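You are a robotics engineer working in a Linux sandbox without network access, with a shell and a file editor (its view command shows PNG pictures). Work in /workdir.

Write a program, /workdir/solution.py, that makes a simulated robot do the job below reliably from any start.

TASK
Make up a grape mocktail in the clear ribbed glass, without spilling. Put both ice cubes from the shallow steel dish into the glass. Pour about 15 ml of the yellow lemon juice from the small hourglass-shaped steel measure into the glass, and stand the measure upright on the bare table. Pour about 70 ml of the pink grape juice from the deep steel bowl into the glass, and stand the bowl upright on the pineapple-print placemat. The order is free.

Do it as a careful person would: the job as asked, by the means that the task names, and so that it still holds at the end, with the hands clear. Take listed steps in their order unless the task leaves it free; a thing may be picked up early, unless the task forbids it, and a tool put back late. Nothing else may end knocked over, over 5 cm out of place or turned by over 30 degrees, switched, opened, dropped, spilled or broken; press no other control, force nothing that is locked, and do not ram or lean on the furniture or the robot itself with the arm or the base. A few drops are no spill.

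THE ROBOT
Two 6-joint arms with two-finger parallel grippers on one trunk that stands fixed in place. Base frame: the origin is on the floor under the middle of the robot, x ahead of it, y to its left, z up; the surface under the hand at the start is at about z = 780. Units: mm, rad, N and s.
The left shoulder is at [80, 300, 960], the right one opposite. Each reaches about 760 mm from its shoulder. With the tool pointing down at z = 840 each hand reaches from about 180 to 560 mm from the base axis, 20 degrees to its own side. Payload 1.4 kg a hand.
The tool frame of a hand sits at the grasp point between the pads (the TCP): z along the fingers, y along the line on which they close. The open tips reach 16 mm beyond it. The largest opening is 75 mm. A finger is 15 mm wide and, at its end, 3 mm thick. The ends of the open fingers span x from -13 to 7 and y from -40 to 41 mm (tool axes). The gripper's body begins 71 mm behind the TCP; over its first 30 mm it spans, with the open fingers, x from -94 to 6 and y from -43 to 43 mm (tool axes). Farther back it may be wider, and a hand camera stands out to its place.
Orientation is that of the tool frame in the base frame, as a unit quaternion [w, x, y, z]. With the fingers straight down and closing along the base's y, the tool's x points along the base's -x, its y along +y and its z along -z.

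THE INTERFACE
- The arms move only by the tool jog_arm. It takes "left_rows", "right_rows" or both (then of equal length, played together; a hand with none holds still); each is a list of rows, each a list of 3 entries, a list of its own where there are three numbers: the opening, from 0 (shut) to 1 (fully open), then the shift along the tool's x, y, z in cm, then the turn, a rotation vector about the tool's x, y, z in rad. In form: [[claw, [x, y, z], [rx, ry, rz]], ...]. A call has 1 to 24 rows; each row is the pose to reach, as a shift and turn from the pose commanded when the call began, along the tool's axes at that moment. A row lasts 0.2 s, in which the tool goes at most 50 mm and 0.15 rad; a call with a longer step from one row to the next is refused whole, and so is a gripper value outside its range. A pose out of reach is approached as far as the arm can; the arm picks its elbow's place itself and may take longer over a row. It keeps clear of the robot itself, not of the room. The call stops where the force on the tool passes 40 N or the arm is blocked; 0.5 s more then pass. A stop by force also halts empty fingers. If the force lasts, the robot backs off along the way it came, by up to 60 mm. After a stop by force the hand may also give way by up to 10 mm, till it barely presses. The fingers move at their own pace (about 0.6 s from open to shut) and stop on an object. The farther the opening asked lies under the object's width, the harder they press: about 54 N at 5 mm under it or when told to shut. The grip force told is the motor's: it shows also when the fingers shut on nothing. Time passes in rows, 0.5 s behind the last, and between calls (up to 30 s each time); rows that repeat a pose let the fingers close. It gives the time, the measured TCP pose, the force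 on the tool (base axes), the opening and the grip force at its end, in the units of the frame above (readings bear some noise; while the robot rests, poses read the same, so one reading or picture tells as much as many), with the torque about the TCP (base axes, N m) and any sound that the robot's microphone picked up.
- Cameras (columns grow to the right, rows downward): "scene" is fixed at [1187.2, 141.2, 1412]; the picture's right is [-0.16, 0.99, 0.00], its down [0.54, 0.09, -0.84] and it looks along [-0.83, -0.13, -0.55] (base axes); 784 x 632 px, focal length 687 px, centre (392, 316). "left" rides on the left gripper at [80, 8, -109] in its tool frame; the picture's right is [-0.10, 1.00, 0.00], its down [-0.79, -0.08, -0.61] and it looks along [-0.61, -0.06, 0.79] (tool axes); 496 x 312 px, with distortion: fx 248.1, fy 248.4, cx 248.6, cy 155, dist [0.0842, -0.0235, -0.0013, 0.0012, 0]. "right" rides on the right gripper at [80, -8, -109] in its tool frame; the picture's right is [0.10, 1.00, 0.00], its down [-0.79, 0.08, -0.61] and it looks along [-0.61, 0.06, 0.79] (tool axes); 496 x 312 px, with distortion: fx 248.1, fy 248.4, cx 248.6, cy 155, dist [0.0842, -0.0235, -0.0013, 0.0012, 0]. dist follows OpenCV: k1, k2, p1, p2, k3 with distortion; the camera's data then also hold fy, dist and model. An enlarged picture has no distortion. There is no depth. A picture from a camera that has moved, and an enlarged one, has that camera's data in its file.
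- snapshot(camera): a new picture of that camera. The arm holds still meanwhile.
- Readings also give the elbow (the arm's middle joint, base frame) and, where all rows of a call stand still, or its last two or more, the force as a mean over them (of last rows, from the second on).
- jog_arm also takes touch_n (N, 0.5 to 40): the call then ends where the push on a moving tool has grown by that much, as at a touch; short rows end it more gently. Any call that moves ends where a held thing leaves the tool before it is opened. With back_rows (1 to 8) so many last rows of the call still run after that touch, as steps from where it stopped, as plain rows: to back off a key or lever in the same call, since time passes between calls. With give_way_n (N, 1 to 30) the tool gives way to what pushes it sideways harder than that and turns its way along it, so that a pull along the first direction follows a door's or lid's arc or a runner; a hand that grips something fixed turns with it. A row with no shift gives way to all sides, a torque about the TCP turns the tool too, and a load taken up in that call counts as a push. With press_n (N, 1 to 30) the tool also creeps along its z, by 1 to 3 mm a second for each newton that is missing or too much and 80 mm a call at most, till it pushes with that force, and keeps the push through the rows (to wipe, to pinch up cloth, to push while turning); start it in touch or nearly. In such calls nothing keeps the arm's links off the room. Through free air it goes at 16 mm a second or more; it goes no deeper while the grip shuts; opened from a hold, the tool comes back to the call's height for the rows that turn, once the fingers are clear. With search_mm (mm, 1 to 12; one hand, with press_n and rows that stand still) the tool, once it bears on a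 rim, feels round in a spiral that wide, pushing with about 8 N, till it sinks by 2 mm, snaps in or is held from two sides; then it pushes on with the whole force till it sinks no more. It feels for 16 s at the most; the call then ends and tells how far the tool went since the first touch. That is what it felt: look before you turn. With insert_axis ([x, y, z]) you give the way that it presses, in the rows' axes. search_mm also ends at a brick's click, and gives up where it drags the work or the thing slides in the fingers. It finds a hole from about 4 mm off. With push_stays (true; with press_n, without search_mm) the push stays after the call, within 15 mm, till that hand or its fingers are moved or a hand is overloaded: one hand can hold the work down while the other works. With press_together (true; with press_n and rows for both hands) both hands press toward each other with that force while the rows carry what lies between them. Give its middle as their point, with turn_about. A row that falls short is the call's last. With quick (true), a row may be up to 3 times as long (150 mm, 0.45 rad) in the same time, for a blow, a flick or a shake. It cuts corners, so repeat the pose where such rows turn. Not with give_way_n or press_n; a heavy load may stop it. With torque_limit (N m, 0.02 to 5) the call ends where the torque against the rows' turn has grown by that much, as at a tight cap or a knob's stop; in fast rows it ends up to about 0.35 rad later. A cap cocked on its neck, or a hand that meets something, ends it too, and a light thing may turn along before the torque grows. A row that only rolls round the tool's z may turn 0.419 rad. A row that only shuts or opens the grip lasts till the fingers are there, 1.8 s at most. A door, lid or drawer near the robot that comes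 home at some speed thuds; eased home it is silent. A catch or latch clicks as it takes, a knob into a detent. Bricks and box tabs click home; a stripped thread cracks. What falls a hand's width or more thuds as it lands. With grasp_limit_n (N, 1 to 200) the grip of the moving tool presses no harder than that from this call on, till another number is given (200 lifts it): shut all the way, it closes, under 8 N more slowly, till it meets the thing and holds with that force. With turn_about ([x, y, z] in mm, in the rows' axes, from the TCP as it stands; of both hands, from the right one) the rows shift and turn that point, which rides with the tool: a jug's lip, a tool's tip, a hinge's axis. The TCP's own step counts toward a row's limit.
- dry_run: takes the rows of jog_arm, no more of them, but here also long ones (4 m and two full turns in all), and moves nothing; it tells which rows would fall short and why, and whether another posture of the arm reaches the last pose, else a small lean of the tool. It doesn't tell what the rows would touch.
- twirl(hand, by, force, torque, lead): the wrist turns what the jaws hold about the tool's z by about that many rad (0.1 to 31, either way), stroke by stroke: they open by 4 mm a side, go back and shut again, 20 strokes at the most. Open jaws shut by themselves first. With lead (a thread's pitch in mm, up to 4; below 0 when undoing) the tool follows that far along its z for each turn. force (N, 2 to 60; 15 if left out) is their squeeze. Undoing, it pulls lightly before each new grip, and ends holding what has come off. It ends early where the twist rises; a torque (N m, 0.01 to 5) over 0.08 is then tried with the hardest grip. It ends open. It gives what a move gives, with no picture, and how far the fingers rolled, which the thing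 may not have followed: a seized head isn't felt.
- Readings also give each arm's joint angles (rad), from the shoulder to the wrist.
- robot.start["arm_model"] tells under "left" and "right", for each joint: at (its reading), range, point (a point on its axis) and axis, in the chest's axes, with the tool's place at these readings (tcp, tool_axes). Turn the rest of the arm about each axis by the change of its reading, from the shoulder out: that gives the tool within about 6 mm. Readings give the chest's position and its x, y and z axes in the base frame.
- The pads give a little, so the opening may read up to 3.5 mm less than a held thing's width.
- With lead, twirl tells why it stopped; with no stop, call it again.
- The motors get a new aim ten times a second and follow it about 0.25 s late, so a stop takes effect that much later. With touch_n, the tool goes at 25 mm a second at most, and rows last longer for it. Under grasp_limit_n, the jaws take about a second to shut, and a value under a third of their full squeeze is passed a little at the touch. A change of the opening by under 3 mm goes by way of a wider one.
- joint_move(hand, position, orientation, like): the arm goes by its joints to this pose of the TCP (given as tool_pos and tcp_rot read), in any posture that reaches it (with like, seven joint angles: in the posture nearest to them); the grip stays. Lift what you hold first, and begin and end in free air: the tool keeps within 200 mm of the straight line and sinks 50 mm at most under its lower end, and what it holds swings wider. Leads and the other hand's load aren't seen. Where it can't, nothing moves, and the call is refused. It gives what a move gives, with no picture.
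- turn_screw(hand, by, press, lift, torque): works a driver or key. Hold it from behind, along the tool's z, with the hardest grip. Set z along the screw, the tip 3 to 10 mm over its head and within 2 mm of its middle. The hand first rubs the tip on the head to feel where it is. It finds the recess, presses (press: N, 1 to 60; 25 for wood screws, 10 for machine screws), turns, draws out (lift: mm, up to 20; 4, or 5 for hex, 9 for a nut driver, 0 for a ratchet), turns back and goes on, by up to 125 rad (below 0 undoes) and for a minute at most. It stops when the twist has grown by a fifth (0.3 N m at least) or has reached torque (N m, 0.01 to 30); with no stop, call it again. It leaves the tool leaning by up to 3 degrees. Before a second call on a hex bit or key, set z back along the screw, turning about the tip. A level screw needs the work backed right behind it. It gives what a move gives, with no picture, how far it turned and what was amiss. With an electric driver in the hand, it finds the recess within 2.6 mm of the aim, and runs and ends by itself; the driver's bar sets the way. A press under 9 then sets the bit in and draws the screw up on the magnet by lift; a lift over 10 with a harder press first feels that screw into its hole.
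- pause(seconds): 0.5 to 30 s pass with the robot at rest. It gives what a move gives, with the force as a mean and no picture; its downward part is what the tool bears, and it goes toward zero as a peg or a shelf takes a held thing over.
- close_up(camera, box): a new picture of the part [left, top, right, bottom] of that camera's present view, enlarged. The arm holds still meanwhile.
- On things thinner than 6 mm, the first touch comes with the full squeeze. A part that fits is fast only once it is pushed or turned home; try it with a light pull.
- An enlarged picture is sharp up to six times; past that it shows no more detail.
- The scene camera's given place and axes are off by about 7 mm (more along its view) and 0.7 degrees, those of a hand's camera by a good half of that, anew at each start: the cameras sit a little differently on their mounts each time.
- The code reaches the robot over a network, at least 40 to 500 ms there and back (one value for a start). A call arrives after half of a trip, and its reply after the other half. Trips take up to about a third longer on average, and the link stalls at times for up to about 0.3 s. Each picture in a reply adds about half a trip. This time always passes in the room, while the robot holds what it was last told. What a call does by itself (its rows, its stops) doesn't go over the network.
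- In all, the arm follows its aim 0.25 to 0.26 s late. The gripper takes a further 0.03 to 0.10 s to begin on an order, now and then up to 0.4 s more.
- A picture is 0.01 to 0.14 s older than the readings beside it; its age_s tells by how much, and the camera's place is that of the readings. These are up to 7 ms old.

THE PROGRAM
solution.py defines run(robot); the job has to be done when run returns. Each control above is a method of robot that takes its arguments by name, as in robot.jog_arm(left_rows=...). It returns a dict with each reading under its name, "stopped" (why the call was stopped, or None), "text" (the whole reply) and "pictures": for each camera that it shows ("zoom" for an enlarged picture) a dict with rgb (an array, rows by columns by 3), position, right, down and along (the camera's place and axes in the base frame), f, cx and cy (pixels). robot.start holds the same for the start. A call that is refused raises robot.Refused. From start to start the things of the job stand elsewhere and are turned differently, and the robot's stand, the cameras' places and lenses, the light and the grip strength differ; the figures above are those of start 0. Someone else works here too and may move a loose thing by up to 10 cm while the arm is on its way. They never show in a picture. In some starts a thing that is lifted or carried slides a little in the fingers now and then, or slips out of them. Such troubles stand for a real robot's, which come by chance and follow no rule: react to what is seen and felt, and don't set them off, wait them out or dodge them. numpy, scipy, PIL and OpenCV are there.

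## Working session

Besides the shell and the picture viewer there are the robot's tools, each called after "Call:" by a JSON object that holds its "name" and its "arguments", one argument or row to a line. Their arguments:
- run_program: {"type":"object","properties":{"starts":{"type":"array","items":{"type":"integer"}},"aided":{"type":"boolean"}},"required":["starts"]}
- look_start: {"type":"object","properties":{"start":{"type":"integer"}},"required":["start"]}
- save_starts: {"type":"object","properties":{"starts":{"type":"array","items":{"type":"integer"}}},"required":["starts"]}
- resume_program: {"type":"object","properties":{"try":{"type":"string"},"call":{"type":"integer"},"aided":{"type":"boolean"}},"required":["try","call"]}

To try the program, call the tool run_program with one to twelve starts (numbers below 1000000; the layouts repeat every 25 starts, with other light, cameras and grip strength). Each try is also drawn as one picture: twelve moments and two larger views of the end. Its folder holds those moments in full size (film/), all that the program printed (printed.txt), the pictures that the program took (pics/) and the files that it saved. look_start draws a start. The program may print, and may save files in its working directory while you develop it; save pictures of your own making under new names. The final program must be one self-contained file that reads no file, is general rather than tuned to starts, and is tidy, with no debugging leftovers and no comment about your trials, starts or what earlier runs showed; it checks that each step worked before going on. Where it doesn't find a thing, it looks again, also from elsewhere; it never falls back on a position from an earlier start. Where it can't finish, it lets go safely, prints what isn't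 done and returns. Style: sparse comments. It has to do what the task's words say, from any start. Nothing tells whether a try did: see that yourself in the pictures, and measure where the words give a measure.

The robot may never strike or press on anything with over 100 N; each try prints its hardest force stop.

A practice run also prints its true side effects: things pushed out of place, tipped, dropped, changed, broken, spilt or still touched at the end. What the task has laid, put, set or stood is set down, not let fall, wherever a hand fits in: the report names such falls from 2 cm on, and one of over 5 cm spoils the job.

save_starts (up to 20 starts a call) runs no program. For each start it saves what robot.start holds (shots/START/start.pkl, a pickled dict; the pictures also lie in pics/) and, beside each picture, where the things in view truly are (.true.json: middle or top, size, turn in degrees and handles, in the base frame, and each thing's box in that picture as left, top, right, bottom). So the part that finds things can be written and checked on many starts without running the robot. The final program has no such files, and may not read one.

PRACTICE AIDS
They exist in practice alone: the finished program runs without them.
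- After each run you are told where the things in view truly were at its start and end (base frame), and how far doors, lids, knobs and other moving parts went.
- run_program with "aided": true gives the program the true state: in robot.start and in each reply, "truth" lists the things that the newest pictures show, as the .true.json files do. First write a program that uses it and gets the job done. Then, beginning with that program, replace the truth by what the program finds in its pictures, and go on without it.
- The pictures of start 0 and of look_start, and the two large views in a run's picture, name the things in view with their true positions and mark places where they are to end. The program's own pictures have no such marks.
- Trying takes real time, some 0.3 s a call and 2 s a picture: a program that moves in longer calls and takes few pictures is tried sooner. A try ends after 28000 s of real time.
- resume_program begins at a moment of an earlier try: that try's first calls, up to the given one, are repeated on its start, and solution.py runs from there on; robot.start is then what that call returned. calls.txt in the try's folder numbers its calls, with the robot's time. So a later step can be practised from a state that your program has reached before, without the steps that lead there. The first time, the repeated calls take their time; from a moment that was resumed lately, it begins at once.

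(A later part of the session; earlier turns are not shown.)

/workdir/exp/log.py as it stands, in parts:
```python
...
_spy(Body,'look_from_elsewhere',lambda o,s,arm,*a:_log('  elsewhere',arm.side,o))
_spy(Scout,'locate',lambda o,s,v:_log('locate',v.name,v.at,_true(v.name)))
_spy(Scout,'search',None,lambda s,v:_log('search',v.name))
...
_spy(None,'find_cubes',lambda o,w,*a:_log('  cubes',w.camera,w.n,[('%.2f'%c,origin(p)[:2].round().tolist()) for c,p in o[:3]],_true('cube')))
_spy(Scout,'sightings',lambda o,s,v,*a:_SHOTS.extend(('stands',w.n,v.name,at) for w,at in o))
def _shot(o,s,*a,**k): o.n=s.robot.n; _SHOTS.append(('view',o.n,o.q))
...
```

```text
    troubles = {task: job.attempt(*steps[task]) for task in [*steps, *steps]}
                      ~~~~~~~~~~~^^^^^^^^^^^^^^
  File "solution.py", line 1819, in attempt
    return step(*arguments)
  File "solution.py", line 1875, in g
    try: out=f(*a,**k)
             ~^^^^^^^^
  File "solution.py", line 1577, in add_ice
    self.take_cube(cubes or self.scout.stray_cubes(self.lost_at[::-1] + [self.dish.at, self.glass.at]))
    ~~~~~~~~~~~~~~^^^^^^^^^^^^^^^^^^^^^^^^^^^^^^^^^^^^^^^^^^^^^^^^^^^^^^^^^^^^^^^^^^^^^^^^^^^^^^^^^^^^^
  File "solution.py", line 1875, in g
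    try: out=f(*a,**k)
             ~^^^^^^^^
  File "solution.py", line 1595, in take_cube
    arm.follow(self.come_above([lifts[2] @ cube @ grip])[1], CARRY)
               ~~~~~~~~~~~~~~~^^^^^^^^^^^^^^^^^^^^^^^^^^
  File "solution.py", line 1875, in g
    try: out=f(*a,**k)
             ~^^^^^^^^
  File "solution.py", line 1536, in come_above
    self.check(*near, unless_hidden=True)
    ~~~~~~~~~~^^^^^^^^^^^^^^^^^^^^^^^^^^^
  File "solution.py", line 1516, in check
    self.scout.check(vessel, **options)
    ~~~~~~~~~~~~~~~~^^^^^^^^^^^^^^^^^^^
  File "solution.py", line 1406, in check
    self.locate(vessel, **options)
    ~~~~~~~~~~~^^^^^^^^^^^^^^^^^^^
  File "solution.py", line 1881, in g
    if after: after(out,*a,**k)
              ~~~~~^^^^^^^^^^^^
TypeError: <lambda>() got an unexpected keyword argument 'unless_hidden'

start 216: the program crashed; ended at 164 s after 74 calls; force stops 0; side effects: none; picture: runs/032_start216/film.png
truly, at the start (base frame, mm): ice cube middle [379.0, -101.0, 792.0], turned -149.0 degrees; ribbed glass middle [206.0, -234.0, 838.0], turned -88.0 degrees; ice cube middle [391.0, -186.0, 792.0], turned -48.0 degrees; spirit measure middle [16.0, -500.0, 824.0], turned 58.0 degrees; dark wooden table top [474.0, -474.0, 780.0], turned -135.0 degrees; steel bowl middle [595.0, -421.0, 812.0], turned 52.0 degrees; pineapple print placemat middle [458.0, -458.0, 781.0], its own corners [[515.0, -147.0, 781.0], [147.0, -515.0, 781.0], [402.0, -769.0, 781.0], [769.0, -402.0, 781.0]], 100% lying open; ice dish middle [382.0, -141.0, 798.0], turned -135.0 degrees; black grape middle [611.0, -130.0, 791.0], turned -128.0 degrees; black grape middle [631.0, -156.0, 791.0], turned -6.0 degrees; black grape middle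 [654.0, -185.0, 791.0], turned 170.0 degrees; black grape middle [622.0, -106.0, 790.0], turned 141.0 degrees; black grape middle [664.0, -165.0, 790.0], turned -107.0 degrees; black grape middle [655.0, -133.0, 791.0], turned 74.0 degrees; left table drawer middle [507.0, -68.0, 679.0], slid to 0.0 (shut 0.0, open 320.0); grape dish middle [661.0, -131.0, 798.0], turned -135.0 degrees
truly, at the end (base frame, mm): ice cube middle [379.0, -101.0, 792.0], turned -149.0 degrees; ribbed glass middle [206.0, -234.0, 838.0], turned -88.0 degrees; ice cube middle [391.0, -186.0, 792.0], turned -48.0 degrees; spirit measure middle [16.0, -500.0, 824.0], turned 58.0 degrees; dark wooden table top [474.0, -474.0, 780.0], turned -135.0 degrees; steel bowl middle [595.0, -421.0, 812.0], turned 52.0 degrees; pineapple print placemat middle [458.0, -458.0, 781.0], its own corners [[515.0, -147.0, 781.0], [147.0, -515.0, 781.0], [402.0, -769.0, 781.0], [769.0, -402.0, 781.0]], 100% lying open; ice dish middle [382.0, -141.0, 798.0], turned -135.0 degrees; black grape middle [611.0, -130.0, 791.0], turned -128.0 degrees; black grape middle [622.0, -106.0, 790.0], turned 141.0 degrees; black grape middle [631.0, -156.0, 791.0], turned -6.0 degrees; black grape middle [637.0, -85.0, 791.0], turned 22.0 degrees; black grape middle [655.0, -133.0, 791.0], turned 74.0 degrees; black grape middle [661.0, -86.0, 790.0], turned 99.0 degrees; grape dish middle [661.0, -131.0, 798.0], turned -135.0 degrees; black grape middle [654.0, -185.0, 791.0], turned 170.0 degrees
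truly, parts that move: left table drawer slides from 0 (shut) to 320 (open) mm: 0 at the start, 0 to 0 on the way, 0 at the end
Traceback (most recent call last):
  File "solution.py", line 1954, in run
    _run(Tape(robot,*RESUME))
    ~~~~^^^^^^^^^^^^^^^^^^^^^
  File "solution.py", line 1908, in run
    _run0(robot)
    ~~~~~^^^^^^^
  File "solution.py", line 1856, in run
    troubles = {task: job.attempt(*steps[task]) for task in [*steps, *steps]}
                      ~~~~~~~~~~~^^^^^^^^^^^^^^
  File "solution.py", line 1819, in attempt
    return step(*arguments)
  File "solution.py", line 1875, in g
    try: out=f(*a,**k)
             ~^^^^^^^^
  File "solution.py", line 1577, in add_ice
    self.take_cube(cubes or self.scout.stray_cubes(self.lost_at[::-1] + [self.dish.at, self.glass.at]))
    ~~~~~~~~~~~~~~^^^^^^^^^^^^^^^^^^^^^^^^^^^^^^^^^^^^^^^^^^^^^^^^^^^^^^^^^^^^^^^^^^^^^^^^^^^^^^^^^^^^^
  File "solution.py", line 1875, in g
    try: out=f(*a,**k)
             ~^^^^^^^^
  File "solution.py", line 1595, in take_cube
    arm.follow(self.come_above([lifts[2] @ cube @ grip])[1], CARRY)
               ~~~~~~~~~~~~~~~^^^^^^^^^^^^^^^^^^^^^^^^^^
  File "solution.py", line 1875, in g
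    try: out=f(*a,**k)
             ~^^^^^^^^
  File "solution.py", line 1536, in come_above
    self.check(*near, unless_hidden=True)
    ~~~~~~~~~~^^^^^^^^^^^^^^^^^^^^^^^^^^^
  File "solution.py", line 1516, in check
    self.scout.check(vessel, **options)
    ~~~~~~~~~~~~~~~~^^^^^^^^^^^^^^^^^^^
  File "solution.py", line 1406, in check
    self.locate(vessel, **options)
    ~~~~~~~~~~~^^^^^^^^^^^^^^^^^^^
  File "solution.py", line 1881, in g
    if after: after(out,*a,**k)
              ~~~~~^^^^^^^^^^^^
TypeError: <lambda>() got an unexpected keyword argument 'unless_hidden'

start 141: the program crashed; ended at 133 s after 75 calls; force stops 0; side effects: none; picture: runs/032_start141/film.png
truly, at the start (base frame, mm): ice cube middle [379.0, -101.0, 792.0], turned -149.0 degrees; ribbed glass middle [206.0, -234.0, 838.0], turned -88.0 degrees; ice cube middle [391.0, -186.0, 792.0], turned -48.0 degrees; spirit measure middle [16.0, -500.0, 824.0], turned 58.0 degrees; dark wooden table top [474.0, -474.0, 780.0], turned -135.0 degrees; steel bowl middle [595.0, -421.0, 812.0], turned 52.0 degrees; pineapple print placemat middle [458.0, -458.0, 781.0], its own corners [[515.0, -147.0, 781.0], [147.0, -515.0, 781.0], [402.0, -769.0, 781.0], [769.0, -402.0, 781.0]], 100% lying open; ice dish middle [382.0, -141.0, 798.0], turned -135.0 degrees; black grape middle [611.0, -130.0, 791.0], turned -128.0 degrees; black grape middle [631.0, -156.0, 791.0], turned -6.0 degrees; black grape middle [654.0, -185.0, 791.0], turned 170.0 degrees; black grape middle [622.0, -106.0, 790.0], turned 141.0 degrees; black grape middle [664.0, -165.0, 790.0], turned -107.0 degrees; black grape middle [655.0, -133.0, 791.0], turned 74.0 degrees; left table drawer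 middle [507.0, -68.0, 679.0], slid to 0.0 (shut 0.0, open 320.0); grape dish middle [661.0, -131.0, 798.0], turned -135.0 degrees
truly, at the end (base frame, mm): ice cube middle [379.0, -101.0, 792.0], turned -149.0 degrees; ribbed glass middle [206.0, -234.0, 838.0], turned -88.0 degrees; ice cube middle [391.0, -186.0, 792.0], turned -48.0 degrees; spirit measure middle [16.0, -500.0, 824.0], turned 58.0 degrees; dark wooden table top [474.0, -474.0, 780.0], turned -135.0 degrees; steel bowl middle [595.0, -421.0, 812.0], turned 52.0 degrees; pineapple print placemat middle [458.0, -458.0, 781.0], its own corners [[515.0, -147.0, 781.0], [147.0, -515.0, 781.0], [402.0, -769.0, 781.0], [769.0, -402.0, 781.0]], 100% lying open; ice dish middle [382.0, -141.0, 798.0], turned -135.0 degrees; black grape middle [611.0, -130.0, 791.0], turned -128.0 degrees; black grape middle [622.0, -106.0, 790.0], turned 141.0 degrees; left table drawer middle [507.0, -68.0, 679.0], slid to 0.0 (shut 0.0, open 320.0); black grape middle [631.0, -156.0, 791.0], turned -6.0 degrees; black grape middle [637.0, -85.0, 791.0], turned 22.0 degrees; black grape middle [655.0, -133.0, 791.0], turned 74.0 degrees; black grape middle [661.0, -86.0, 790.0], turned 99.0 degrees; grape dish middle [661.0, -131.0, 798.0], turned -135.0 degrees
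truly, parts that move: left table drawer slides from 0 (shut) to 320 (open) mm: 0 at the start, 0 to 0 on the way, 0 at the end; right table drawer slides from 0 (shut) to 320 (open) mm: 0 at the start, 0 to 0 on the way, 0 at the end; blender speed dial turns from 0 (shut) to 120 (open) degrees: 0 at the start, 0 to 0 on the way, 0 at the end; blender paddle turns from 0 (shut) to 180 (open) degrees: -0 at the start, -0 to -0 on the way, -0 at the end
Traceback (most recent call last):
  File "solution.py", line 1954, in run
    _run(Tape(robot,*RESUME))
    ~~~~^^^^^^^^^^^^^^^^^^^^^
  File "solution.py", line 1908, in run
    _run0(robot)
    ~~~~~^^^^^^^
  File "solution.py", line 1856, in run
    troubles = {task: job.attempt(*steps[task]) for task in [*steps, *steps]}
                      ~~~~~~~~~~~^^^^^^^^^^^^^^
  File "solution.py", line 1819, in attempt
    return step(*arguments)
  File "solution.py", line 1875, in g
    try: out=f(*a,**k)
             ~^^^^^^^^
  File "solution.py", line 1577, in add_ice
    self.take_cube(cubes or self.scout.stray_cubes(self.lost_at[::-1] + [self.dish.at, self.glass.at]))
    ~~~~~~~~~~~~~~^^^^^^^^^^^^^^^^^^^^^^^^^^^^^^^^^^^^^^^^^^^^^^^^^^^^^^^^^^^^^^^^^^^^^^^^^^^^^^^^^^^^^
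  File "solution.py", line 1875, in g
    try: out=f(*a,**k)
             ~^^^^^^^^
  File "solution.py", line 1595, in take_cube
    arm.follow(self.come_above([lifts[2] @ cube @ grip])[1], CARRY)
               ~~~~~~~~~~~~~~~^^^^^^^^^^^^^^^^^^^^^^^^^^
  File "solution.py", line 1875, in g
    try: out=f(*a,**k)
             ~^^^^^^^^
  File "solution.py", line 1536, in come_above
    self.check(*near, unless_hidden=True)
    ~~~~~~~~~~^^^^^^^^^^^^^^^^^^^^^^^^^^^
  File "solution.py", line 1516, in check
    self.scout.check(vessel, **options)
    ~~~~~~~~~~~~~~~~^^^^^^^^^^^^^^^^^^^
  File "solution.py", line 1406, in check
    self.locate(vessel, **options)
    ~~~~~~~~~~~^^^^^^^^^^^^^^^^^^^
  File "solution.py", line 1881, in g
    if after: after(out,*a,**k)
              ~~~~~^^^^^^^^^^^^
TypeError: <lambda>() got an unexpected keyword argument 'unless_hidden'

start 131: the program crashed; ended at 169 s after 71 calls; force stops 0; side effects: none; picture: runs/032_start131/film.png
truly, at the start (base frame, mm): ice cube middle [339.0, 397.0, 792.0], turned -104.0 degrees; ribbed glass middle [315.0, 188.0, 838.0], turned -45.0 degrees; ice cube middle [408.0, 345.0, 792.0], turned -3.0 degrees; spirit measure middle [239.0, -37.0, 824.0], turned 71.0 degrees; dark wooden table top [670.0, 200.0, 780.0], turned -90.0 degrees; steel bowl middle [684.0, 158.0, 812.0], turned 129.0 degrees; pineapple print placemat middle [648.0, 200.0, 781.0], its own corners [[468.0, 460.0, 781.0], [468.0, -60.0, 781.0], [828.0, -60.0, 781.0], [828.0, 460.0, 781.0]], 100% lying open; ice dish middle [370.0, 370.0, 798.0], turned -90.0 degrees; lemon half middle [525.0, -345.0, 813.0], turned -90.0 degrees; lemon half middle [560.0, -415.0, 811.0], turned 10.0 degrees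; lemon half middle [615.0, -350.0, 814.0], turned -40.0 degrees; wooden board middle [580.0, -430.0, 788.0], turned -90.0 degrees; mint sprig middle [514.0, -506.0, 799.0], turned -105.0 degrees; black grape middle [524.0, 540.0, 791.0], turned -83.0 degrees; mint sprig middle [580.0, -511.0, 799.0], turned -80.0 degrees; black grape middle [556.0, 536.0, 791.0], turned 39.0 degrees
truly, at the end (base frame, mm): ice cube middle [339.0, 397.0, 792.0], turned -104.0 degrees; ribbed glass middle [315.0, 188.0, 838.0], turned -45.0 degrees; ice cube middle [408.0, 345.0, 792.0], turned -3.0 degrees; spirit measure middle [239.0, -37.0, 824.0], turned 71.0 degrees; dark wooden table top [670.0, 200.0, 780.0], turned -90.0 degrees; steel bowl middle [684.0, 158.0, 812.0], turned 129.0 degrees; pineapple print placemat middle [648.0, 200.0, 781.0], its own corners [[468.0, 460.0, 781.0], [468.0, -60.0, 781.0], [828.0, -60.0, 781.0], [828.0, 460.0, 781.0]], 100% lying open; ice dish middle [370.0, 370.0, 798.0], turned -90.0 degrees; black grape middle [557.0, 569.0, 791.0], turned 119.0 degrees; black grape middle [528.0, 607.0, 790.0], turned 144.0 degrees; grape dish middle [560.0, 575.0, 798.0], turned -90.0 degrees; black grape middle [586.0, 553.0, 790.0], turned -62.0 degrees; black grape middle [555.0, 595.0, 790.0], turned -19.0 degrees; black grape middle [580.0, 581.0, 791.0], turned -44.0 degrees; black grape middle [550.0, 622.0, 790.0], turned 12.0 degrees; black grape middle [607.0, 569.0, 790.0], turned 50.0 degrees
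truly, parts that move: kitchen scale tare button slides from 0 (shut) to 2 (open) mm: -0 at the start, -0 to -0 on the way, -0 at the end
Traceback (most recent call last):
  File "solution.py", line 1954, in run
    _run(Tape(robot,*RESUME))
    ~~~~^^^^^^^^^^^^^^^^^^^^^
  File "solution.py", line 1908, in run
    _run0(robot)
    ~~~~~^^^^^^^
  File "solution.py", line 1856, in run
    troubles = {task: job.attempt(*steps[task]) for task in [*steps, *steps]}
                      ~~~~~~~~~~~^^^^^^^^^^^^^^
  File "solution.py", line 1819, in attempt
    return step(*arguments)
  File "solution.py", line 1875, in g
    try: out=f(*a,**k)
             ~^^^^^^^^
  File "solution.py", line 1577, in add_ice
    self.take_cube(cubes or self.scout.stray_cubes(self.lost_at[::-1] + [self.dish.at, self.glass.at]))
    ~~~~~~~~~~~~~~^^^^^^^^^^^^^^^^^^^^^^^^^^^^^^^^^^^^^^^^^^^^^^^^^^^^^^^^^^^^^^^^^^^^^^^^^^^^^^^^^^^^^
  File "solution.py", line 1875, in g
    try: out=f(*a,**k)
             ~^^^^^^^^
  File "solution.py", line 1595, in take_cube
    arm.follow(self.come_above([lifts[2] @ cube @ grip])[1], CARRY)
               ~~~~~~~~~~~~~~~^^^^^^^^^^^^^^^^^^^^^^^^^^
  File "solution.py", line 1875, in g
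    try: out=f(*a,**k)
             ~^^^^^^^^
  File "solution.py", line 1536, in come_above
    self.check(*near, unless_hidden=True)
    ~~~~~~~~~~^^^^^^^^^^^^^^^^^^^^^^^^^^^
  File "solution.py", line 1516, in check
    self.scout.check(vessel, **options)
    ~~~~~~~~~~~~~~~~^^^^^^^^^^^^^^^^^^^
  File "solution.py", line 1406, in check
    self.locate(vessel, **options)
    ~~~~~~~~~~~^^^^^^^^^^^^^^^^^^^
  File "solution.py", line 1881, in g
    if after: after(out,*a,**k)
              ~~~~~^^^^^^^^^^^^
TypeError: <lambda>() got an unexpected keyword argument 'unless_hidden'

start 144: the program crashed; ended at 142 s after 71 calls; force stops 0; side effects: none; picture: runs/032_start144/film.png
truly, at the start (base frame, mm): ice cube middle [389.0, 47.0, 792.0], turned -104.0 degrees; ribbed glass middle [355.0, -119.0, 838.0], turned 154.0 degrees; ice cube middle [458.0, -5.0, 792.0], turned -3.0 degrees; spirit measure middle [424.0, -267.0, 824.0], turned -65.0 degrees; dark wooden table top [720.0, -150.0, 780.0], turned -90.0 degrees; steel bowl middle [745.0, -102.0, 812.0], turned 16.0 degrees; pineapple print placemat middle [698.0, -150.0, 781.0], its own corners [[518.0, 110.0, 781.0], [518.0, -410.0, 781.0], [878.0, -410.0, 781.0], [878.0, 110.0, 781.0]], 100% lying open; black grape middle [560.0, 241.0, 791.0], turned 67.0 degrees; kitchen scale tare button middle [544.0, 415.0, 799.0], slid to -0.0 (shut 0.0, open 2.0); black grape middle [578.0, 257.0, 790.0], turned 144.0 degrees; black grape middle [565.0, 214.0, 790.0], turned -174.0 degrees; sugar spoon middle [608.0, 338.0, 784.0], turned 2.0 degrees; black grape middle [600.0, 272.0, 790.0], turned 12.0 degrees; black grape middle [574.0, 190.0, 791.0], turned -83.0 degrees;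 black grape middle [605.0, 245.0, 790.0], turned -19.0 degrees; grape dish middle [610.0, 225.0, 798.0], turned -90.0 degrees
truly, at the end (base frame, mm): ice cube middle [389.0, 47.0, 792.0], turned -104.0 degrees; ribbed glass middle [355.0, -119.0, 838.0], turned 154.0 degrees; ice cube middle [458.0, -5.0, 792.0], turned -3.0 degrees; spirit measure middle [424.0, -267.0, 824.0], turned -65.0 degrees; dark wooden table top [720.0, -150.0, 780.0], turned -90.0 degrees; steel bowl middle [745.0, -102.0, 812.0], turned 16.0 degrees; pineapple print placemat middle [698.0, -150.0, 781.0], its own corners [[518.0, 110.0, 781.0], [518.0, -410.0, 781.0], [878.0, -410.0, 781.0], [878.0, 110.0, 781.0]], 100% lying open; ice dish middle [420.0, 20.0, 798.0], turned -90.0 degrees; black grape middle [574.0, 190.0, 791.0], turned -83.0 degrees; black grape middle [565.0, 214.0, 790.0], turned -174.0 degrees; black grape middle [606.0, 186.0, 791.0], turned 39.0 degrees; black grape middle [560.0, 241.0, 791.0], turned 67.0 degrees; black grape middle [607.0, 219.0, 791.0], turned 119.0 degrees; black grape middle [578.0, 257.0, 790.0], turned 144.0 degrees; grape dish middle [610.0, 225.0, 798.0], turned -90.0 degrees; black grape middle [636.0, 203.0, 790.0], turned -62.0 degrees
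truly, parts that move: kitchen scale tare button slides from 0 (shut) to 2 (open) mm: -0 at the start, -0 to -0 on the way, -0 at the end; blender speed dial turns from 0 (shut) to 120 (open) degrees: 0 at the start, 0 to 0 on the way, 0 at the end
Traceback (most recent call last):
  File "solution.py", line 1954, in run
    _run(Tape(robot,*RESUME))
    ~~~~^^^^^^^^^^^^^^^^^^^^^
  File "solution.py", line 1908, in run
    _run0(robot)
    ~~~~~^^^^^^^
  File "solution.py", line 1856, in run
    troubles = {task: job.attempt(*steps[task]) for task in [*steps, *steps]}
                      ~~~~~~~~~~~^^^^^^^^^^^^^^
  File "solution.py", line 1819, in attempt
    return step(*arguments)
  File "solution.py", line 1875, in g
    try: out=f(*a,**k)
             ~^^^^^^^^
  File "solution.py", line 1577, in add_ice
    self.take_cube(cubes or self.scout.stray_cubes(self.lost_at[::-1] + [self.dish.at, self.glass.at]))
    ~~~~~~~~~~~~~~^^^^^^^^^^^^^^^^^^^^^^^^^^^^^^^^^^^^^^^^^^^^^^^^^^^^^^^^^^^^^^^^^^^^^^^^^^^^^^^^^^^^^
  File "solution.py", line 1875, in g
    try: out=f(*a,**k)
             ~^^^^^^^^
  File "solution.py", line 1595, in take_cube
    arm.follow(self.come_above([lifts[2] @ cube @ grip])[1], CARRY)
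               ~~~~~~~~~~~~~~~^^^^^^^^^^^^^^^^^^^^^^^^^^
  File "solution.py", line 1875, in g
    try: out=f(*a,**k)
             ~^^^^^^^^
  File "solution.py", line 1536, in come_above
    self.check(*near, unless_hidden=True)
    ~~~~~~~~~~^^^^^^^^^^^^^^^^^^^^^^^^^^^
  File "solution.py", line 1516, in check
    self.scout.check(vessel, **options)
    ~~~~~~~~~~~~~~~~^^^^^^^^^^^^^^^^^^^
  File "solution.py", line 1406, in check
    self.locate(vessel, **options)
    ~~~~~~~~~~~^^^^^^^^^^^^^^^^^^^
  File "solution.py", line 1881, in g
    if after: after(out,*a,**k)
              ~~~~~^^^^^^^^^^^^
TypeError: <lambda>() got an unexpected keyword argument 'unless_hidden'

start 138: the program crashed; ended at 141 s after 69 calls; force stops 0; side effects: none; picture: runs/032_start138/film.png
truly, at the start (base frame, mm): ice cube middle [661.0, 253.0, 792.0], turned -149.0 degrees; ribbed glass middle [514.0, 117.0, 838.0], turned 79.0 degrees; ice cube middle [674.0, 168.0, 792.0], turned -48.0 degrees; spirit measure middle [443.0, -35.0, 824.0], turned 109.0 degrees; dark wooden table top [757.0, -120.0, 780.0], turned -135.0 degrees; steel bowl middle [631.0, -123.0, 812.0], turned 56.0 degrees; pineapple print placemat middle [741.0, -105.0, 781.0], its own corners [[798.0, 206.0, 781.0], [430.0, -161.0, 781.0], [684.0, -416.0, 781.0], [1052.0, -48.0, 781.0]], 100% lying open; lemon half middle [269.0, -403.0, 813.0], turned -135.0 degrees; lemon half middle [329.0, -470.0, 814.0], turned -85.0 degrees; lemon half middle [244.0, -477.0, 811.0], turned -35.0 degrees; right table drawer middle [351.0, -153.0, 679.0], slid to 0.0 (shut 0.0, open 320.0); wooden board middle [247.0, -502.0, 788.0], turned -135.0 degrees; wooden muddler middle [583.0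, -481.0, 796.0], turned -131.0 degrees; ice dish middle [665.0, 212.0, 798.0], turned -135.0 degrees; lemon reamer middle [435.0, -605.0, 817.0], turned -135.0 degrees; mint sprig middle [250.0, -591.0, 799.0], turned -100.0 degrees
truly, at the end (base frame, mm): ice cube middle [661.0, 253.0, 792.0], turned -149.0 degrees; ribbed glass middle [514.0, 117.0, 838.0], turned 79.0 degrees; ice cube middle [674.0, 168.0, 792.0], turned -48.0 degrees; spirit measure middle [443.0, -35.0, 824.0], turned 109.0 degrees; dark wooden table top [757.0, -120.0, 780.0], turned -135.0 degrees; steel bowl middle [631.0, -123.0, 812.0], turned 56.0 degrees; pineapple print placemat middle [741.0, -105.0, 781.0], its own corners [[798.0, 206.0, 781.0], [430.0, -161.0, 781.0], [684.0, -416.0, 781.0], [1052.0, -48.0, 781.0]], 100% lying open; ice dish middle [665.0, 212.0, 798.0], turned -135.0 degrees; black grape middle [937.0, 220.0, 791.0], turned 74.0 degrees; grape dish middle [944.0, 223.0, 798.0], turned -135.0 degrees; black grape middle [944.0, 268.0, 790.0], turned 99.0 degrees; black grape middle [955.0, 240.0, 790.0], turned -64.0 degrees; black grape middle [963.0, 213.0, 791.0], turned -89.0 degrees; black grape middle [970.0, 263.0, 790.0], turned -33.0 degrees; black grape middle [989.0, 210.0, 790.0], turned 145.0 degrees; black grape middle [989.0, 237.0, 791.0], turned -50.0 degrees
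truly, parts that move: right table drawer slides from 0 (shut) to 320 (open) mm: 0 at the start, 0 to 0 on the way, 0 at the end
Traceback (most recent call last):
  File "solution.py", line 1954, in run
    _run(Tape(robot,*RESUME))
    ~~~~^^^^^^^^^^^^^^^^^^^^^
  File "solution.py", line 1908, in run
    _run0(robot)
    ~~~~~^^^^^^^
  File "solution.py", line 1856, in run
    troubles = {task: job.attempt(*steps[task]) for task in [*steps, *steps]}
                      ~~~~~~~~~~~^^^^^^^^^^^^^^
  File "solution.py", line 1819, in attempt
    return step(*arguments)
  File "solution.py", line 1875, in g
    try: out=f(*a,**k)
             ~^^^^^^^^
  File "solution.py", line 1577, in add_ice
    self.take_cube(cubes or self.scout.stray_cubes(self.lost_at[::-1] + [self.dish.at, self.glass.at]))
    ~~~~~~~~~~~~~~^^^^^^^^^^^^^^^^^^^^^^^^^^^^^^^^^^^^^^^^^^^^^^^^^^^^^^^^^^^^^^^^^^^^^^^^^^^^^^^^^^^^^
  File "solution.py", line 1875, in g
    try: out=f(*a,**k)
             ~^^^^^^^^
  File "solution.py", line 1595, in take_cube
    arm.follow(self.come_above([lifts[2] @ cube @ grip])[1], CARRY)
               ~~~~~~~~~~~~~~~^^^^^^^^^^^^^^^^^^^^^^^^^^
  File "solution.py", line 1875, in g
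    try: out=f(*a,**k)
             ~^^^^^^^^
  File "solution.py", line 1536, in come_above
    self.check(*near, unless_hidden=True)
    ~~~~~~~~~~^^^^^^^^^^^^^^^^^^^^^^^^^^^
  File "solution.py", line 1516, in check
    self.scout.check(vessel, **options)
    ~~~~~~~~~~~~~~~~^^^^^^^^^^^^^^^^^^^
  File "solution.py", line 1406, in check
    self.locate(vessel, **options)
    ~~~~~~~~~~~^^^^^^^^^^^^^^^^^^^
  File "solution.py", line 1881, in g
    if after: after(out,*a,**k)
              ~~~~~^^^^^^^^^^^^
TypeError: <lambda>() got an unexpected keyword argument 'unless_hidden'

start 130: the program crashed; ended at 149 s after 72 calls; force stops 0; side effects: none; picture: runs/032_start130/film.png
truly, at the start (base frame, mm): ice cube middle [389.0, 347.0, 792.0], turned -104.0 degrees; ribbed glass middle [358.0, 170.0, 838.0], turned -152.0 degrees; ice cube middle [458.0, 295.0, 792.0], turned -3.0 degrees; spirit measure middle [308.0, -100.0, 824.0], turned 17.0 degrees; dark wooden table top [720.0, 150.0, 780.0], turned -90.0 degrees; steel bowl middle [736.0, 15.0, 812.0], turned -77.0 degrees; pineapple print placemat middle [698.0, 150.0, 781.0], its own corners [[518.0, 410.0, 781.0], [518.0, -110.0, 781.0], [878.0, -110.0, 781.0], [878.0, 410.0, 781.0]], 100% lying open; ice dish middle [420.0, 320.0, 798.0], turned -90.0 degrees; lemon half middle [575.0, -395.0, 813.0], turned -90.0 degrees; black grape middle [574.0, 490.0, 791.0], turned -83.0 degrees; lemon half middle [610.0, -465.0, 811.0], turned 10.0 degrees; black grape middle [565.0, 514.0, 790.0], turned -174.0 degrees; lemon half middle [665.0, -400.0, 814.0], turned -40.0 degrees; black grape middle [606.0, 486.0, 791.0], turned 39.0 degrees; black grape middle [560.0, 541.0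, 791.0], turned 67.0 degrees; wooden board middle [630.0, -480.0, 788.0], turned -90.0 degrees
truly, at the end (base frame, mm): ice cube middle [389.0, 347.0, 792.0], turned -104.0 degrees; ribbed glass middle [358.0, 170.0, 838.0], turned -152.0 degrees; ice cube middle [458.0, 295.0, 792.0], turned -3.0 degrees; spirit measure middle [308.0, -100.0, 824.0], turned 17.0 degrees; dark wooden table top [720.0, 150.0, 780.0], turned -90.0 degrees; steel bowl middle [736.0, 15.0, 812.0], turned -77.0 degrees; pineapple print placemat middle [698.0, 150.0, 781.0], its own corners [[518.0, 410.0, 781.0], [518.0, -110.0, 781.0], [878.0, -110.0, 781.0], [878.0, 410.0, 781.0]], 100% lying open; ice dish middle [420.0, 320.0, 798.0], turned -90.0 degrees; black grape middle [574.0, 490.0, 791.0], turned -83.0 degrees; black grape middle [565.0, 514.0, 790.0], turned -174.0 degrees; black grape middle [606.0, 486.0, 791.0], turned 39.0 degrees; black grape middle [560.0, 541.0, 791.0], turned 67.0 degrees; black grape middle [607.0, 519.0, 791.0], turned 119.0 degrees; black grape middle [578.0, 557.0, 790.0], turned 144.0 degrees; grape dish middle [610.0, 525.0, 798.0], turned -90.0 degrees; mint sprig middle [564.0, -556.0, 799.0], turned -105.0 degrees
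Traceback (most recent call last):
  File "solution.py", line 1954, in run
    _run(Tape(robot,*RESUME))
    ~~~~^^^^^^^^^^^^^^^^^^^^^
  File "solution.py", line 1908, in run
    _run0(robot)
    ~~~~~^^^^^^^
  File "solution.py", line 1856, in run
    troubles = {task: job.attempt(*steps[task]) for task in [*steps, *steps]}
                      ~~~~~~~~~~~^^^^^^^^^^^^^^
  File "solution.py", line 1819, in attempt
    return step(*arguments)
  File "solution.py", line 1875, in g
    try: out=f(*a,**k)
             ~^^^^^^^^
  File "solution.py", line 1577, in add_ice
    self.take_cube(cubes or self.scout.stray_cubes(self.lost_at[::-1] + [self.dish.at, self.glass.at]))
    ~~~~~~~~~~~~~~^^^^^^^^^^^^^^^^^^^^^^^^^^^^^^^^^^^^^^^^^^^^^^^^^^^^^^^^^^^^^^^^^^^^^^^^^^^^^^^^^^^^^
  File "solution.py", line 1875, in g
    try: out=f(*a,**k)
             ~^^^^^^^^
  File "solution.py", line 1595, in take_cube
    arm.follow(self.come_above([lifts[2] @ cube @ grip])[1], CARRY)
               ~~~~~~~~~~~~~~~^^^^^^^^^^^^^^^^^^^^^^^^^^
  File "solution.py", line 1875, in g
    try: out=f(*a,**k)
             ~^^^^^^^^
  File "solution.py", line 1536, in come_above
    self.check(*near, unless_hidden=True)
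    ~~~~~~~~~~^^^^^^^^^^^^^^^^^^^^^^^^^^^
  File "solution.py", line 1516, in check
    self.scout.check(vessel, **options)
    ~~~~~~~~~~~~~~~~^^^^^^^^^^^^^^^^^^^
  File "solution.py", line 1406, in check
    self.locate(vessel, **options)
    ~~~~~~~~~~~^^^^^^^^^^^^^^^^^^^
  File "solution.py", line 1881, in g
    if after: after(out,*a,**k)
              ~~~~~^^^^^^^^^^^^
TypeError: <lambda>() got an unexpected keyword argument 'unless_hidden'

start 147: the program crashed; ended at 144 s after 73 calls; force stops 0; side effects: none; picture: runs/032_start147/film.png
truly, at the start (base frame, mm): ice cube middle [389.0, 347.0, 792.0], turned -104.0 degrees; ribbed glass middle [381.0, 140.0, 838.0], turned 156.0 degrees; ice cube middle [458.0, 295.0, 792.0], turned -3.0 degrees; spirit measure middle [347.0, -129.0, 824.0], turned -126.0 degrees; dark wooden table top [720.0, 150.0, 780.0], turned -90.0 degrees; steel bowl middle [782.0, 163.0, 812.0], turned -154.0 degrees; pineapple print placemat middle [698.0, 150.0, 781.0], its own corners [[518.0, 410.0, 781.0], [518.0, -110.0, 781.0], [878.0, -110.0, 781.0], [878.0, 410.0, 781.0]], 100% lying open; ice dish middle [420.0, 320.0, 798.0], turned -90.0 degrees; black grape middle [574.0, 490.0, 791.0], turned -83.0 degrees; black grape middle [565.0, 514.0, 790.0], turned -174.0 degrees; black grape middle [606.0, 486.0, 791.0], turned 39.0 degrees; black grape middle [560.0, 541.0, 791.0], turned 67.0 degrees; wooden board middle [630.0, -480.0, 788.0], turned -90.0 degrees; black grape middle [607.0, 519.0, 791.0], turned 119.0 degrees; mint sprig middle [564.0, -556.0, 799.0], turned -105.0 degrees; black grape middle [644.0, 481.0, 791.0], turned -145.0 degrees
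truly, at the end (base frame, mm): ice cube middle [389.0, 347.0, 792.0], turned -104.0 degrees; ribbed glass middle [381.0, 140.0, 838.0], turned 156.0 degrees; ice cube middle [458.0, 295.0, 792.0], turned -3.0 degrees; spirit measure middle [347.0, -129.0, 824.0], turned -126.0 degrees; dark wooden table top [720.0, 150.0, 780.0], turned -90.0 degrees; steel bowl middle [782.0, 163.0, 812.0], turned -154.0 degrees; pineapple print placemat middle [698.0, 150.0, 781.0], its own corners [[518.0, 410.0, 781.0], [518.0, -110.0, 781.0], [878.0, -110.0, 781.0], [878.0, 410.0, 781.0]], 100% lying open; ice dish middle [420.0, 320.0, 798.0], turned -90.0 degrees; black grape middle [574.0, 490.0, 791.0], turned -83.0 degrees; black grape middle [565.0, 514.0, 790.0], turned -174.0 degrees; black grape middle [606.0, 486.0, 791.0], turned 39.0 degrees; black grape middle [560.0, 541.0, 791.0], turned 67.0 degrees; black grape middle [607.0, 519.0, 791.0], turned 119.0 degrees; black grape middle [578.0, 557.0, 790.0], turned 144.0 degrees; grape dish middle [610.0, 525.0, 798.0], turned -90.0 degrees; mint sprig middle [564.0, -556.0, 799.0], turned -105.0 degrees
Traceback (most recent call last):
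  File "solution.py", line 1954, in run
    _run(Tape(robot,*RESUME))
    ~~~~^^^^^^^^^^^^^^^^^^^^^
  File "solution.py", line 1908, in run
    _run0(robot)
    ~~~~~^^^^^^^
  File "solution.py", line 1856, in run
    troubles = {task: job.attempt(*steps[task]) for task in [*steps, *steps]}
                      ~~~~~~~~~~~^^^^^^^^^^^^^^
  File "solution.py", line 1819, in attempt
    return step(*arguments)
  File "solution.py", line 1875, in g
    try: out=f(*a,**k)
             ~^^^^^^^^
  File "solution.py", line 1577, in add_ice
    self.take_cube(cubes or self.scout.stray_cubes(self.lost_at[::-1] + [self.dish.at, self.glass.at]))
    ~~~~~~~~~~~~~~^^^^^^^^^^^^^^^^^^^^^^^^^^^^^^^^^^^^^^^^^^^^^^^^^^^^^^^^^^^^^^^^^^^^^^^^^^^^^^^^^^^^^
  File "solution.py", line 1875, in g
    try: out=f(*a,**k)
             ~^^^^^^^^
  File "solution.py", line 1595, in take_cube
    arm.follow(self.come_above([lifts[2] @ cube @ grip])[1], CARRY)
               ~~~~~~~~~~~~~~~^^^^^^^^^^^^^^^^^^^^^^^^^^
  File "solution.py", line 1875, in g
    try: out=f(*a,**k)
             ~^^^^^^^^
  File "solution.py", line 1536, in come_above
    self.check(*near, unless_hidden=True)
    ~~~~~~~~~~^^^^^^^^^^^^^^^^^^^^^^^^^^^
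  File "solution.py", line 1516, in check
    self.scout.check(vessel, **options)
    ~~~~~~~~~~~~~~~~^^^^^^^^^^^^^^^^^^^
  File "solution.py", line 1406, in check
    self.locate(vessel, **options)
    ~~~~~~~~~~~^^^^^^^^^^^^^^^^^^^
  File "solution.py", line 1881, in g
    if after: after(out,*a,**k)
              ~~~~~^^^^^^^^^^^^
TypeError: <lambda>() got an unexpected keyword argument 'unless_hidden'

start 143: the program crashed; ended at 133 s after 71 calls; force stops 0; side effects: none; picture: runs/032_start143/film.png
truly, at the start (base frame, mm): ice cube middle [439.0, 197.0, 792.0], turned -104.0 degrees; ribbed glass middle [473.0, 36.0, 838.0], turned 8.0 degrees; ice cube middle [508.0, 145.0, 792.0], turned -3.0 degrees; spirit measure middle [373.0, -180.0, 824.0], turned -89.0 degrees; dark wooden table top [770.0, 0.0, 780.0], turned -90.0 degrees; steel bowl middle [753.0, -28.0, 812.0], turned 20.0 degrees; pineapple print placemat middle [748.0, 0.0, 781.0], its own corners [[568.0, 260.0, 781.0], [568.0, -260.0, 781.0], [928.0, -260.0, 781.0], [928.0, 260.0, 781.0]], 100% lying open; ice dish middle [470.0, 170.0, 798.0], turned -90.0 degrees; black grape middle [615.0, 364.0, 790.0], turned -174.0 degrees; black grape middle [624.0, 340.0, 791.0], turned -83.0 degrees; black grape middle [610.0, 391.0, 791.0], turned 67.0 degrees; black grape middle [628.0, 407.0, 790.0], turned 144.0 degrees; black grape middle [656.0, 336.0, 791.0], turned 39.0 degrees; black grape middle [657.0, 369.0, 791.0], turned 119.0 degrees; grape dish middle [660.0, 375.0, 798.0], turned -90.0 degrees; black grape middle [655.0, 395.0, 790.0], turned -19.0 degrees
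truly, at the end (base frame, mm): ice cube middle [439.0, 197.0, 792.0], turned -104.0 degrees; ribbed glass middle [473.0, 36.0, 838.0], turned 8.0 degrees; ice cube middle [508.0, 145.0, 792.0], turned -3.0 degrees; spirit measure middle [373.0, -180.0, 824.0], turned -89.0 degrees; dark wooden table top [770.0, 0.0, 780.0], turned -90.0 degrees; steel bowl middle [753.0, -28.0, 812.0], turned 20.0 degrees; pineapple print placemat middle [748.0, 0.0, 781.0], its own corners [[568.0, 260.0, 781.0], [568.0, -260.0, 781.0], [928.0, -260.0, 781.0], [928.0, 260.0, 781.0]], 100% lying open; ice dish middle [470.0, 170.0, 798.0], turned -90.0 degrees; black grape middle [624.0, 340.0, 791.0], turned -83.0 degrees; black grape middle [615.0, 364.0, 790.0], turned -174.0 degrees; black grape middle [656.0, 336.0, 791.0], turned 39.0 degrees; black grape middle [610.0, 391.0, 791.0], turned 67.0 degrees; black grape middle [657.0, 369.0, 791.0], turned 119.0 degrees; black grape middle [628.0, 407.0, 790.0], turned 144.0 degrees; grape dish middle [660.0, 375.0, 798.0], turned -90.0 degrees; black grape middle [694.0, 331.0, 791.0], turned -145.0 degrees
truly, parts that move: kitchen scale tare button slides from 0 (shut) to 2 (open) mm: -0 at the start, -0 to -0 on the way, -0 at the end
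Traceback (most recent call last):
  File "solution.py", line 1954, in run
    _run(Tape(robot,*RESUME))
    ~~~~^^^^^^^^^^^^^^^^^^^^^
  File "solution.py", line 1908, in run
    _run0(robot)
    ~~~~~^^^^^^^
  File "solution.py", line 1856, in run
    troubles = {task: job.attempt(*steps[task]) for task in [*steps, *steps]}
                      ~~~~~~~~~~~^^^^^^^^^^^^^^
  File "solution.py", line 1819, in attempt
    return step(*arguments)
  File "solution.py", line 1875, in g
    try: out=f(*a,**k)
             ~^^^^^^^^
  File "solution.py", line 1577, in add_ice
    self.take_cube(cubes or self.scout.stray_cubes(self.lost_at[::-1] + [self.dish.at, self.glass.at]))
    ~~~~~~~~~~~~~~^^^^^^^^^^^^^^^^^^^^^^^^^^^^^^^^^^^^^^^^^^^^^^^^^^^^^^^^^^^^^^^^^^^^^^^^^^^^^^^^^^^^^
  File "solution.py", line 1875, in g
    try: out=f(*a,**k)
             ~^^^^^^^^
  File "solution.py", line 1595, in take_cube
    arm.follow(self.come_above([lifts[2] @ cube @ grip])[1], CARRY)
               ~~~~~~~~~~~~~~~^^^^^^^^^^^^^^^^^^^^^^^^^^
  File "solution.py", line 1875, in g
    try: out=f(*a,**k)
             ~^^^^^^^^
  File "solution.py", line 1536, in come_above
    self.check(*near, unless_hidden=True)
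    ~~~~~~~~~~^^^^^^^^^^^^^^^^^^^^^^^^^^^
  File "solution.py", line 1516, in check
    self.scout.check(vessel, **options)
    ~~~~~~~~~~~~~~~~^^^^^^^^^^^^^^^^^^^
  File "solution.py", line 1406, in check
    self.locate(vessel, **options)
    ~~~~~~~~~~~^^^^^^^^^^^^^^^^^^^
  File "solution.py", line 1881, in g
    if after: after(out,*a,**k)
              ~~~~~^^^^^^^^^^^^
TypeError: <lambda>() got an unexpected keyword argument 'unless_hidden'

start 148: the program crashed; ended at 140 s after 72 calls; force stops 0; side effects: none; picture: runs/032_start148/film.png
truly, at the start (base frame, mm): ice cube middle [439.0, 297.0, 792.0], turned -104.0 degrees; ribbed glass middle [414.0, 59.0, 838.0], turned 170.0 degrees; ice cube middle [508.0, 245.0, 792.0], turned -3.0 degrees; spirit measure middle [490.0, -173.0, 824.0], turned 54.0 degrees; dark wooden table top [770.0, 100.0, 780.0], turned -90.0 degrees; steel bowl middle [647.0, 47.0, 812.0], turned 46.0 degrees; pineapple print placemat middle [748.0, 100.0, 781.0], its own corners [[568.0, 360.0, 781.0], [568.0, -160.0, 781.0], [928.0, -160.0, 781.0], [928.0, 360.0, 781.0]], 100% lying open; kitchen scale tare button middle [594.0, 665.0, 799.0], slid to -0.0 (shut 0.0, open 2.0); left table drawer middle [507.0, 410.0, 679.0], slid to 0.0 (shut 0.0, open 320.0); black grape middle [610.0, 491.0, 791.0], turned 67.0 degrees; black grape middle [615.0, 464.0, 790.0], turned -174.0 degrees; black grape middle [628.0, 507.0, 790.0], turned 144.0 degrees; ice dish middle [470.0, 270.0, 798.0], turned -90.0 degrees; sugar spoon middle [658.0, 588.0, 784.0], turned 2.0 degrees; black grape middle [624.0, 440.0, 791.0], turned -83.0 degrees; wooden board middle [680.0, -530.0, 788.0], turned -90.0 degrees
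truly, at the end (base frame, mm): ice cube middle [439.0, 297.0, 792.0], turned -104.0 degrees; ribbed glass middle [414.0, 59.0, 838.0], turned 170.0 degrees; ice cube middle [508.0, 245.0, 792.0], turned -3.0 degrees; spirit measure middle [490.0, -173.0, 824.0], turned 54.0 degrees; dark wooden table top [770.0, 100.0, 780.0], turned -90.0 degrees; steel bowl middle [647.0, 47.0, 812.0], turned 46.0 degrees; pineapple print placemat middle [748.0, 100.0, 781.0], its own corners [[568.0, 360.0, 781.0], [568.0, -160.0, 781.0], [928.0, -160.0, 781.0], [928.0, 360.0, 781.0]], 100% lying open; ice dish middle [470.0, 270.0, 798.0], turned -90.0 degrees; black grape middle [624.0, 440.0, 791.0], turned -83.0 degrees; black grape middle [615.0, 464.0, 790.0], turned -174.0 degrees; black grape middle [656.0, 436.0, 791.0], turned 39.0 degrees; black grape middle [610.0, 491.0, 791.0], turned 67.0 degrees; black grape middle [657.0, 469.0, 791.0], turned 119.0 degrees; black grape middle [628.0, 507.0, 790.0], turned 144.0 degrees; grape dish middle [660.0, 475.0, 798.0], turned -90.0 degrees; black grape middle [686.0, 453.0, 790.0], turned -62.0 degrees
truly, parts that move: kitchen scale tare button slides from 0 (shut) to 2 (open) mm: -0 at the start, -0 to -0 on the way, -0 at the end; left table drawer slides from 0 (shut) to 320 (open) mm: 0 at the start, 0 to 0 on the way, 0 at the end; blender speed dial turns from 0 (shut) to 120 (open) degrees: 0 at the start, 0 to 0 on the way, 0 at the end
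Traceback (most recent call last):
  File "solution.py", line 1954, in run
    _run(Tape(robot,*RESUME))
    ~~~~^^^^^^^^^^^^^^^^^^^^^
  File "solution.py", line 1908, in run
    _run0(robot)
    ~~~~~^^^^^^^
  File "solution.py", line 1856, in run
    troubles = {task: job.attempt(*steps[task]) for task in [*steps, *steps]}
                      ~~~~~~~~~~~^^^^^^^^^^^^^^
  File "solution.py", line 1819, in attempt
    return step(*arguments)
  File "solution.py", line 1875, in g
    try: out=f(*a,**k)
             ~^^^^^^^^
  File "solution.py", line 1577, in add_ice
    self.take_cube(cubes or self.scout.stray_cubes(self.lost_at[::-1] + [self.dish.at, self.glass.at]))
    ~~~~~~~~~~~~~~^^^^^^^^^^^^^^^^^^^^^^^^^^^^^^^^^^^^^^^^^^^^^^^^^^^^^^^^^^^^^^^^^^^^^^^^^^^^^^^^^^^^^
  File "solution.py", line 1875, in g
    try: out=f(*a,**k)
             ~^^^^^^^^
  File "solution.py", line 1595, in take_cube
    arm.follow(self.come_above([lifts[2] @ cube @ grip])[1], CARRY)
               ~~~~~~~~~~~~~~~^^^^^^^^^^^^^^^^^^^^^^^^^^
  File "solution.py", line 1875, in g
    try: out=f(*a,**k)
             ~^^^^^^^^
  File "solution.py", line 1536, in come_above
    self.check(*near, unless_hidden=True)
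    ~~~~~~~~~~^^^^^^^^^^^^^^^^^^^^^^^^^^^
  File "solution.py", line 1516, in check
    self.scout.check(vessel, **options)
    ~~~~~~~~~~~~~~~~^^^^^^^^^^^^^^^^^^^
  File "solution.py", line 1406, in check
    self.locate(vessel, **options)
    ~~~~~~~~~~~^^^^^^^^^^^^^^^^^^^
  File "solution.py", line 1881, in g
    if after: after(out,*a,**k)
              ~~~~~^^^^^^^^^^^^
TypeError: <lambda>() got an unexpected keyword argument 'unless_hidden'
```

```bash
cd /workdir && sed -i "s/_spy(Scout,'locate',lambda o,s,v:/_spy(Scout,'locate',lambda o,s,v,**k:/; s/for w,at in o))/for w,at in o or []) or o is None and _log('  hidden',v.name))/" exp/log.py && ./build.sh exp/log.py && cat build.sh && tail -48 solution.py | head -60; cat dev/amounts031.txt; for r in runs/032_*; do echo $r $(grep -c "fit " $r/log.txt) $(grep "locate" $r/log.txt | head -4 | awk '{print $1}'); done
```

```text
#!/bin/bash
# usage: build.sh exp/eN.py [try call]
cd /workdir; cat src/*.py $1 exp/tape.py > solution.py
if [ -n "$2" ]; then echo "RESUME=('$2',$3)" >> solution.py; else echo "RESUME=()" >> solution.py; fi
        _run0(robot)
        g=_J[0].glass
        if g.at is not None: _J[0].body.shoot('scene',np.vstack([g.at+g.ring(),g.at-115*UP+150*heading(around(12))]))
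    finally:
        _log('end',round(_time.time()-t)); pickle.dump((_J[0].rig.x,_J[0].rig.mat_guess,_SHOTS),open('shots.pkl','wb'))
_spy(None,'shore_support',lambda o,w,v,P,d:_log('  shore',w.camera,w.n,d,'%.2f'%o))
_spy(Body,'calibrate_arm',lambda o,s,a,*r:_log('arm',a.side,'found',len(o),'shots',len(s.overview)))


# ---- development only: record and replay ----
import pickle as _pk, os as _os
def _pack(r):
    r=dict(r); r['pictures']={k:dict(p,rgb=cv2.imencode('.png',np.asarray(p['rgb'],np.uint8))[1]) for k,p in (r.get('pictures') or {}).items()}; return r
def _unpack(r):
    r=dict(r); r['pictures']={k:dict(p,rgb=cv2.imdecode(p['rgb'],1)) for k,p in r['pictures'].items()}; return r
def read_tape(path):
    out=[]
    with open(path,'rb') as f:
        while True:
            try: out.append(_pk.load(f))
            except EOFError: return out
class Tape:
    def __init__(s,robot,replay=None,upto=0,record=True):
        s._r=robot; s.Refused=robot.Refused; s._old=read_tape(f'/workdir/runs/{replay}/tape.pkl')[:upto+1] if replay else []
        s._f=open('tape.pkl','wb') if record else None; s.n=0
        s.start=_unpack(s._old[0][2]) if replay else robot.start; s._put('start',{},s.start); s.truth=s.start.get('truth'); s.clock=0
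    def _put(s,name,kw,r):
        if s._f: _pk.dump((name,kw,_pack(r) if isinstance(r,dict) else r),s._f); s._f.flush()
    def __getattr__(s,name):
        def call(**kw):
            s.n+=1
            if s.n<len(s._old):
                n0,k0,r=s._old[s.n]
                flat=lambda k:np.array([x for key in sorted(k) if key.endswith('_rows') for row in k[key] for x in (row[0],*row[1],*row[2])])
                if n0!=name or flat(k0).shape!=flat(kw).shape or not np.allclose(flat(k0),flat(kw),atol=2e-3): raise RuntimeError(f'replay differs at call {s.n}: {n0} vs {name}')
                r=_unpack(r) if isinstance(r,dict) else r
            else:
                try: r=getattr(s._r,name)(**kw)
                except s._r.Refused as e: r=str(e)
            s._put(name,kw,r)
            if isinstance(r,str): raise s.Refused(r)
            s.truth=r.get('truth') or s.truth; s.clock=r.get('clock',s.clock)
            return r
        return call
_run=run
def run(robot):
    _run(Tape(robot,*RESUME))
RESUME=()
031_start166 measure NOT POURED | bowl 46.6->60.5 = 88.1 ml
031_start191 | measure 7.6->32.4 = 20.2 ml | bowl 46.8->59.0 = 79.3 ml
031_start216 | measure 8.4->25.5 = 15.2 ml | bowl 46.8->58.5 = 76.4 ml
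031_start63 | measure 8.8->24.5 = 14.1 ml | bowl 46.5->57.8 = 73.6 ml
031_start66 | measure 7.9->25.0 = 15.4 ml | bowl 46.5->59.5 = 83.8 ml
031_start68 | measure 8.2->25.4 = 15.3 ml | bowl 46.5->58.0 = 75.2 ml
031_start69 | measure 8.1->26.4 = 16.1 ml bowl NOT POURED
031_start71 | measure 8.8->25.0 = 14.4 ml | bowl 47.0->58.2 = 73.2 ml
031_start72 | measure 8.2->24.5 = 14.7 ml | bowl 46.8->58.6 = 77.1 ml
031_start73 | measure 8.2->23.9 = 14.2 ml | bowl 46.4->58.0 = 76.0 ml
031_start81 measure NOT POURED | bowl 47.0->58.6 = 75.4 ml
031_start91 | measure 8.5->24.5 = 14.4 ml | bowl 46.8->58.8 = 77.9 ml
runs/032_start130 12 52 55 60 65
runs/032_start131 11 51 54 59 64
runs/032_start138 11 51 54 59 62
runs/032_start141 13 52 56 60 67
runs/032_start143 12 51 54 59 63
runs/032_start144 12 52 55 58 62
runs/032_start147 12 53 56 61 66
runs/032_start148 11 53 56 61 66
runs/032_start166 12 63 67 71 75
runs/032_start216 13 56 59 63 67
runs/032_start69 11 55 58 61 65
runs/032_start81 11 53 56 61 66
```

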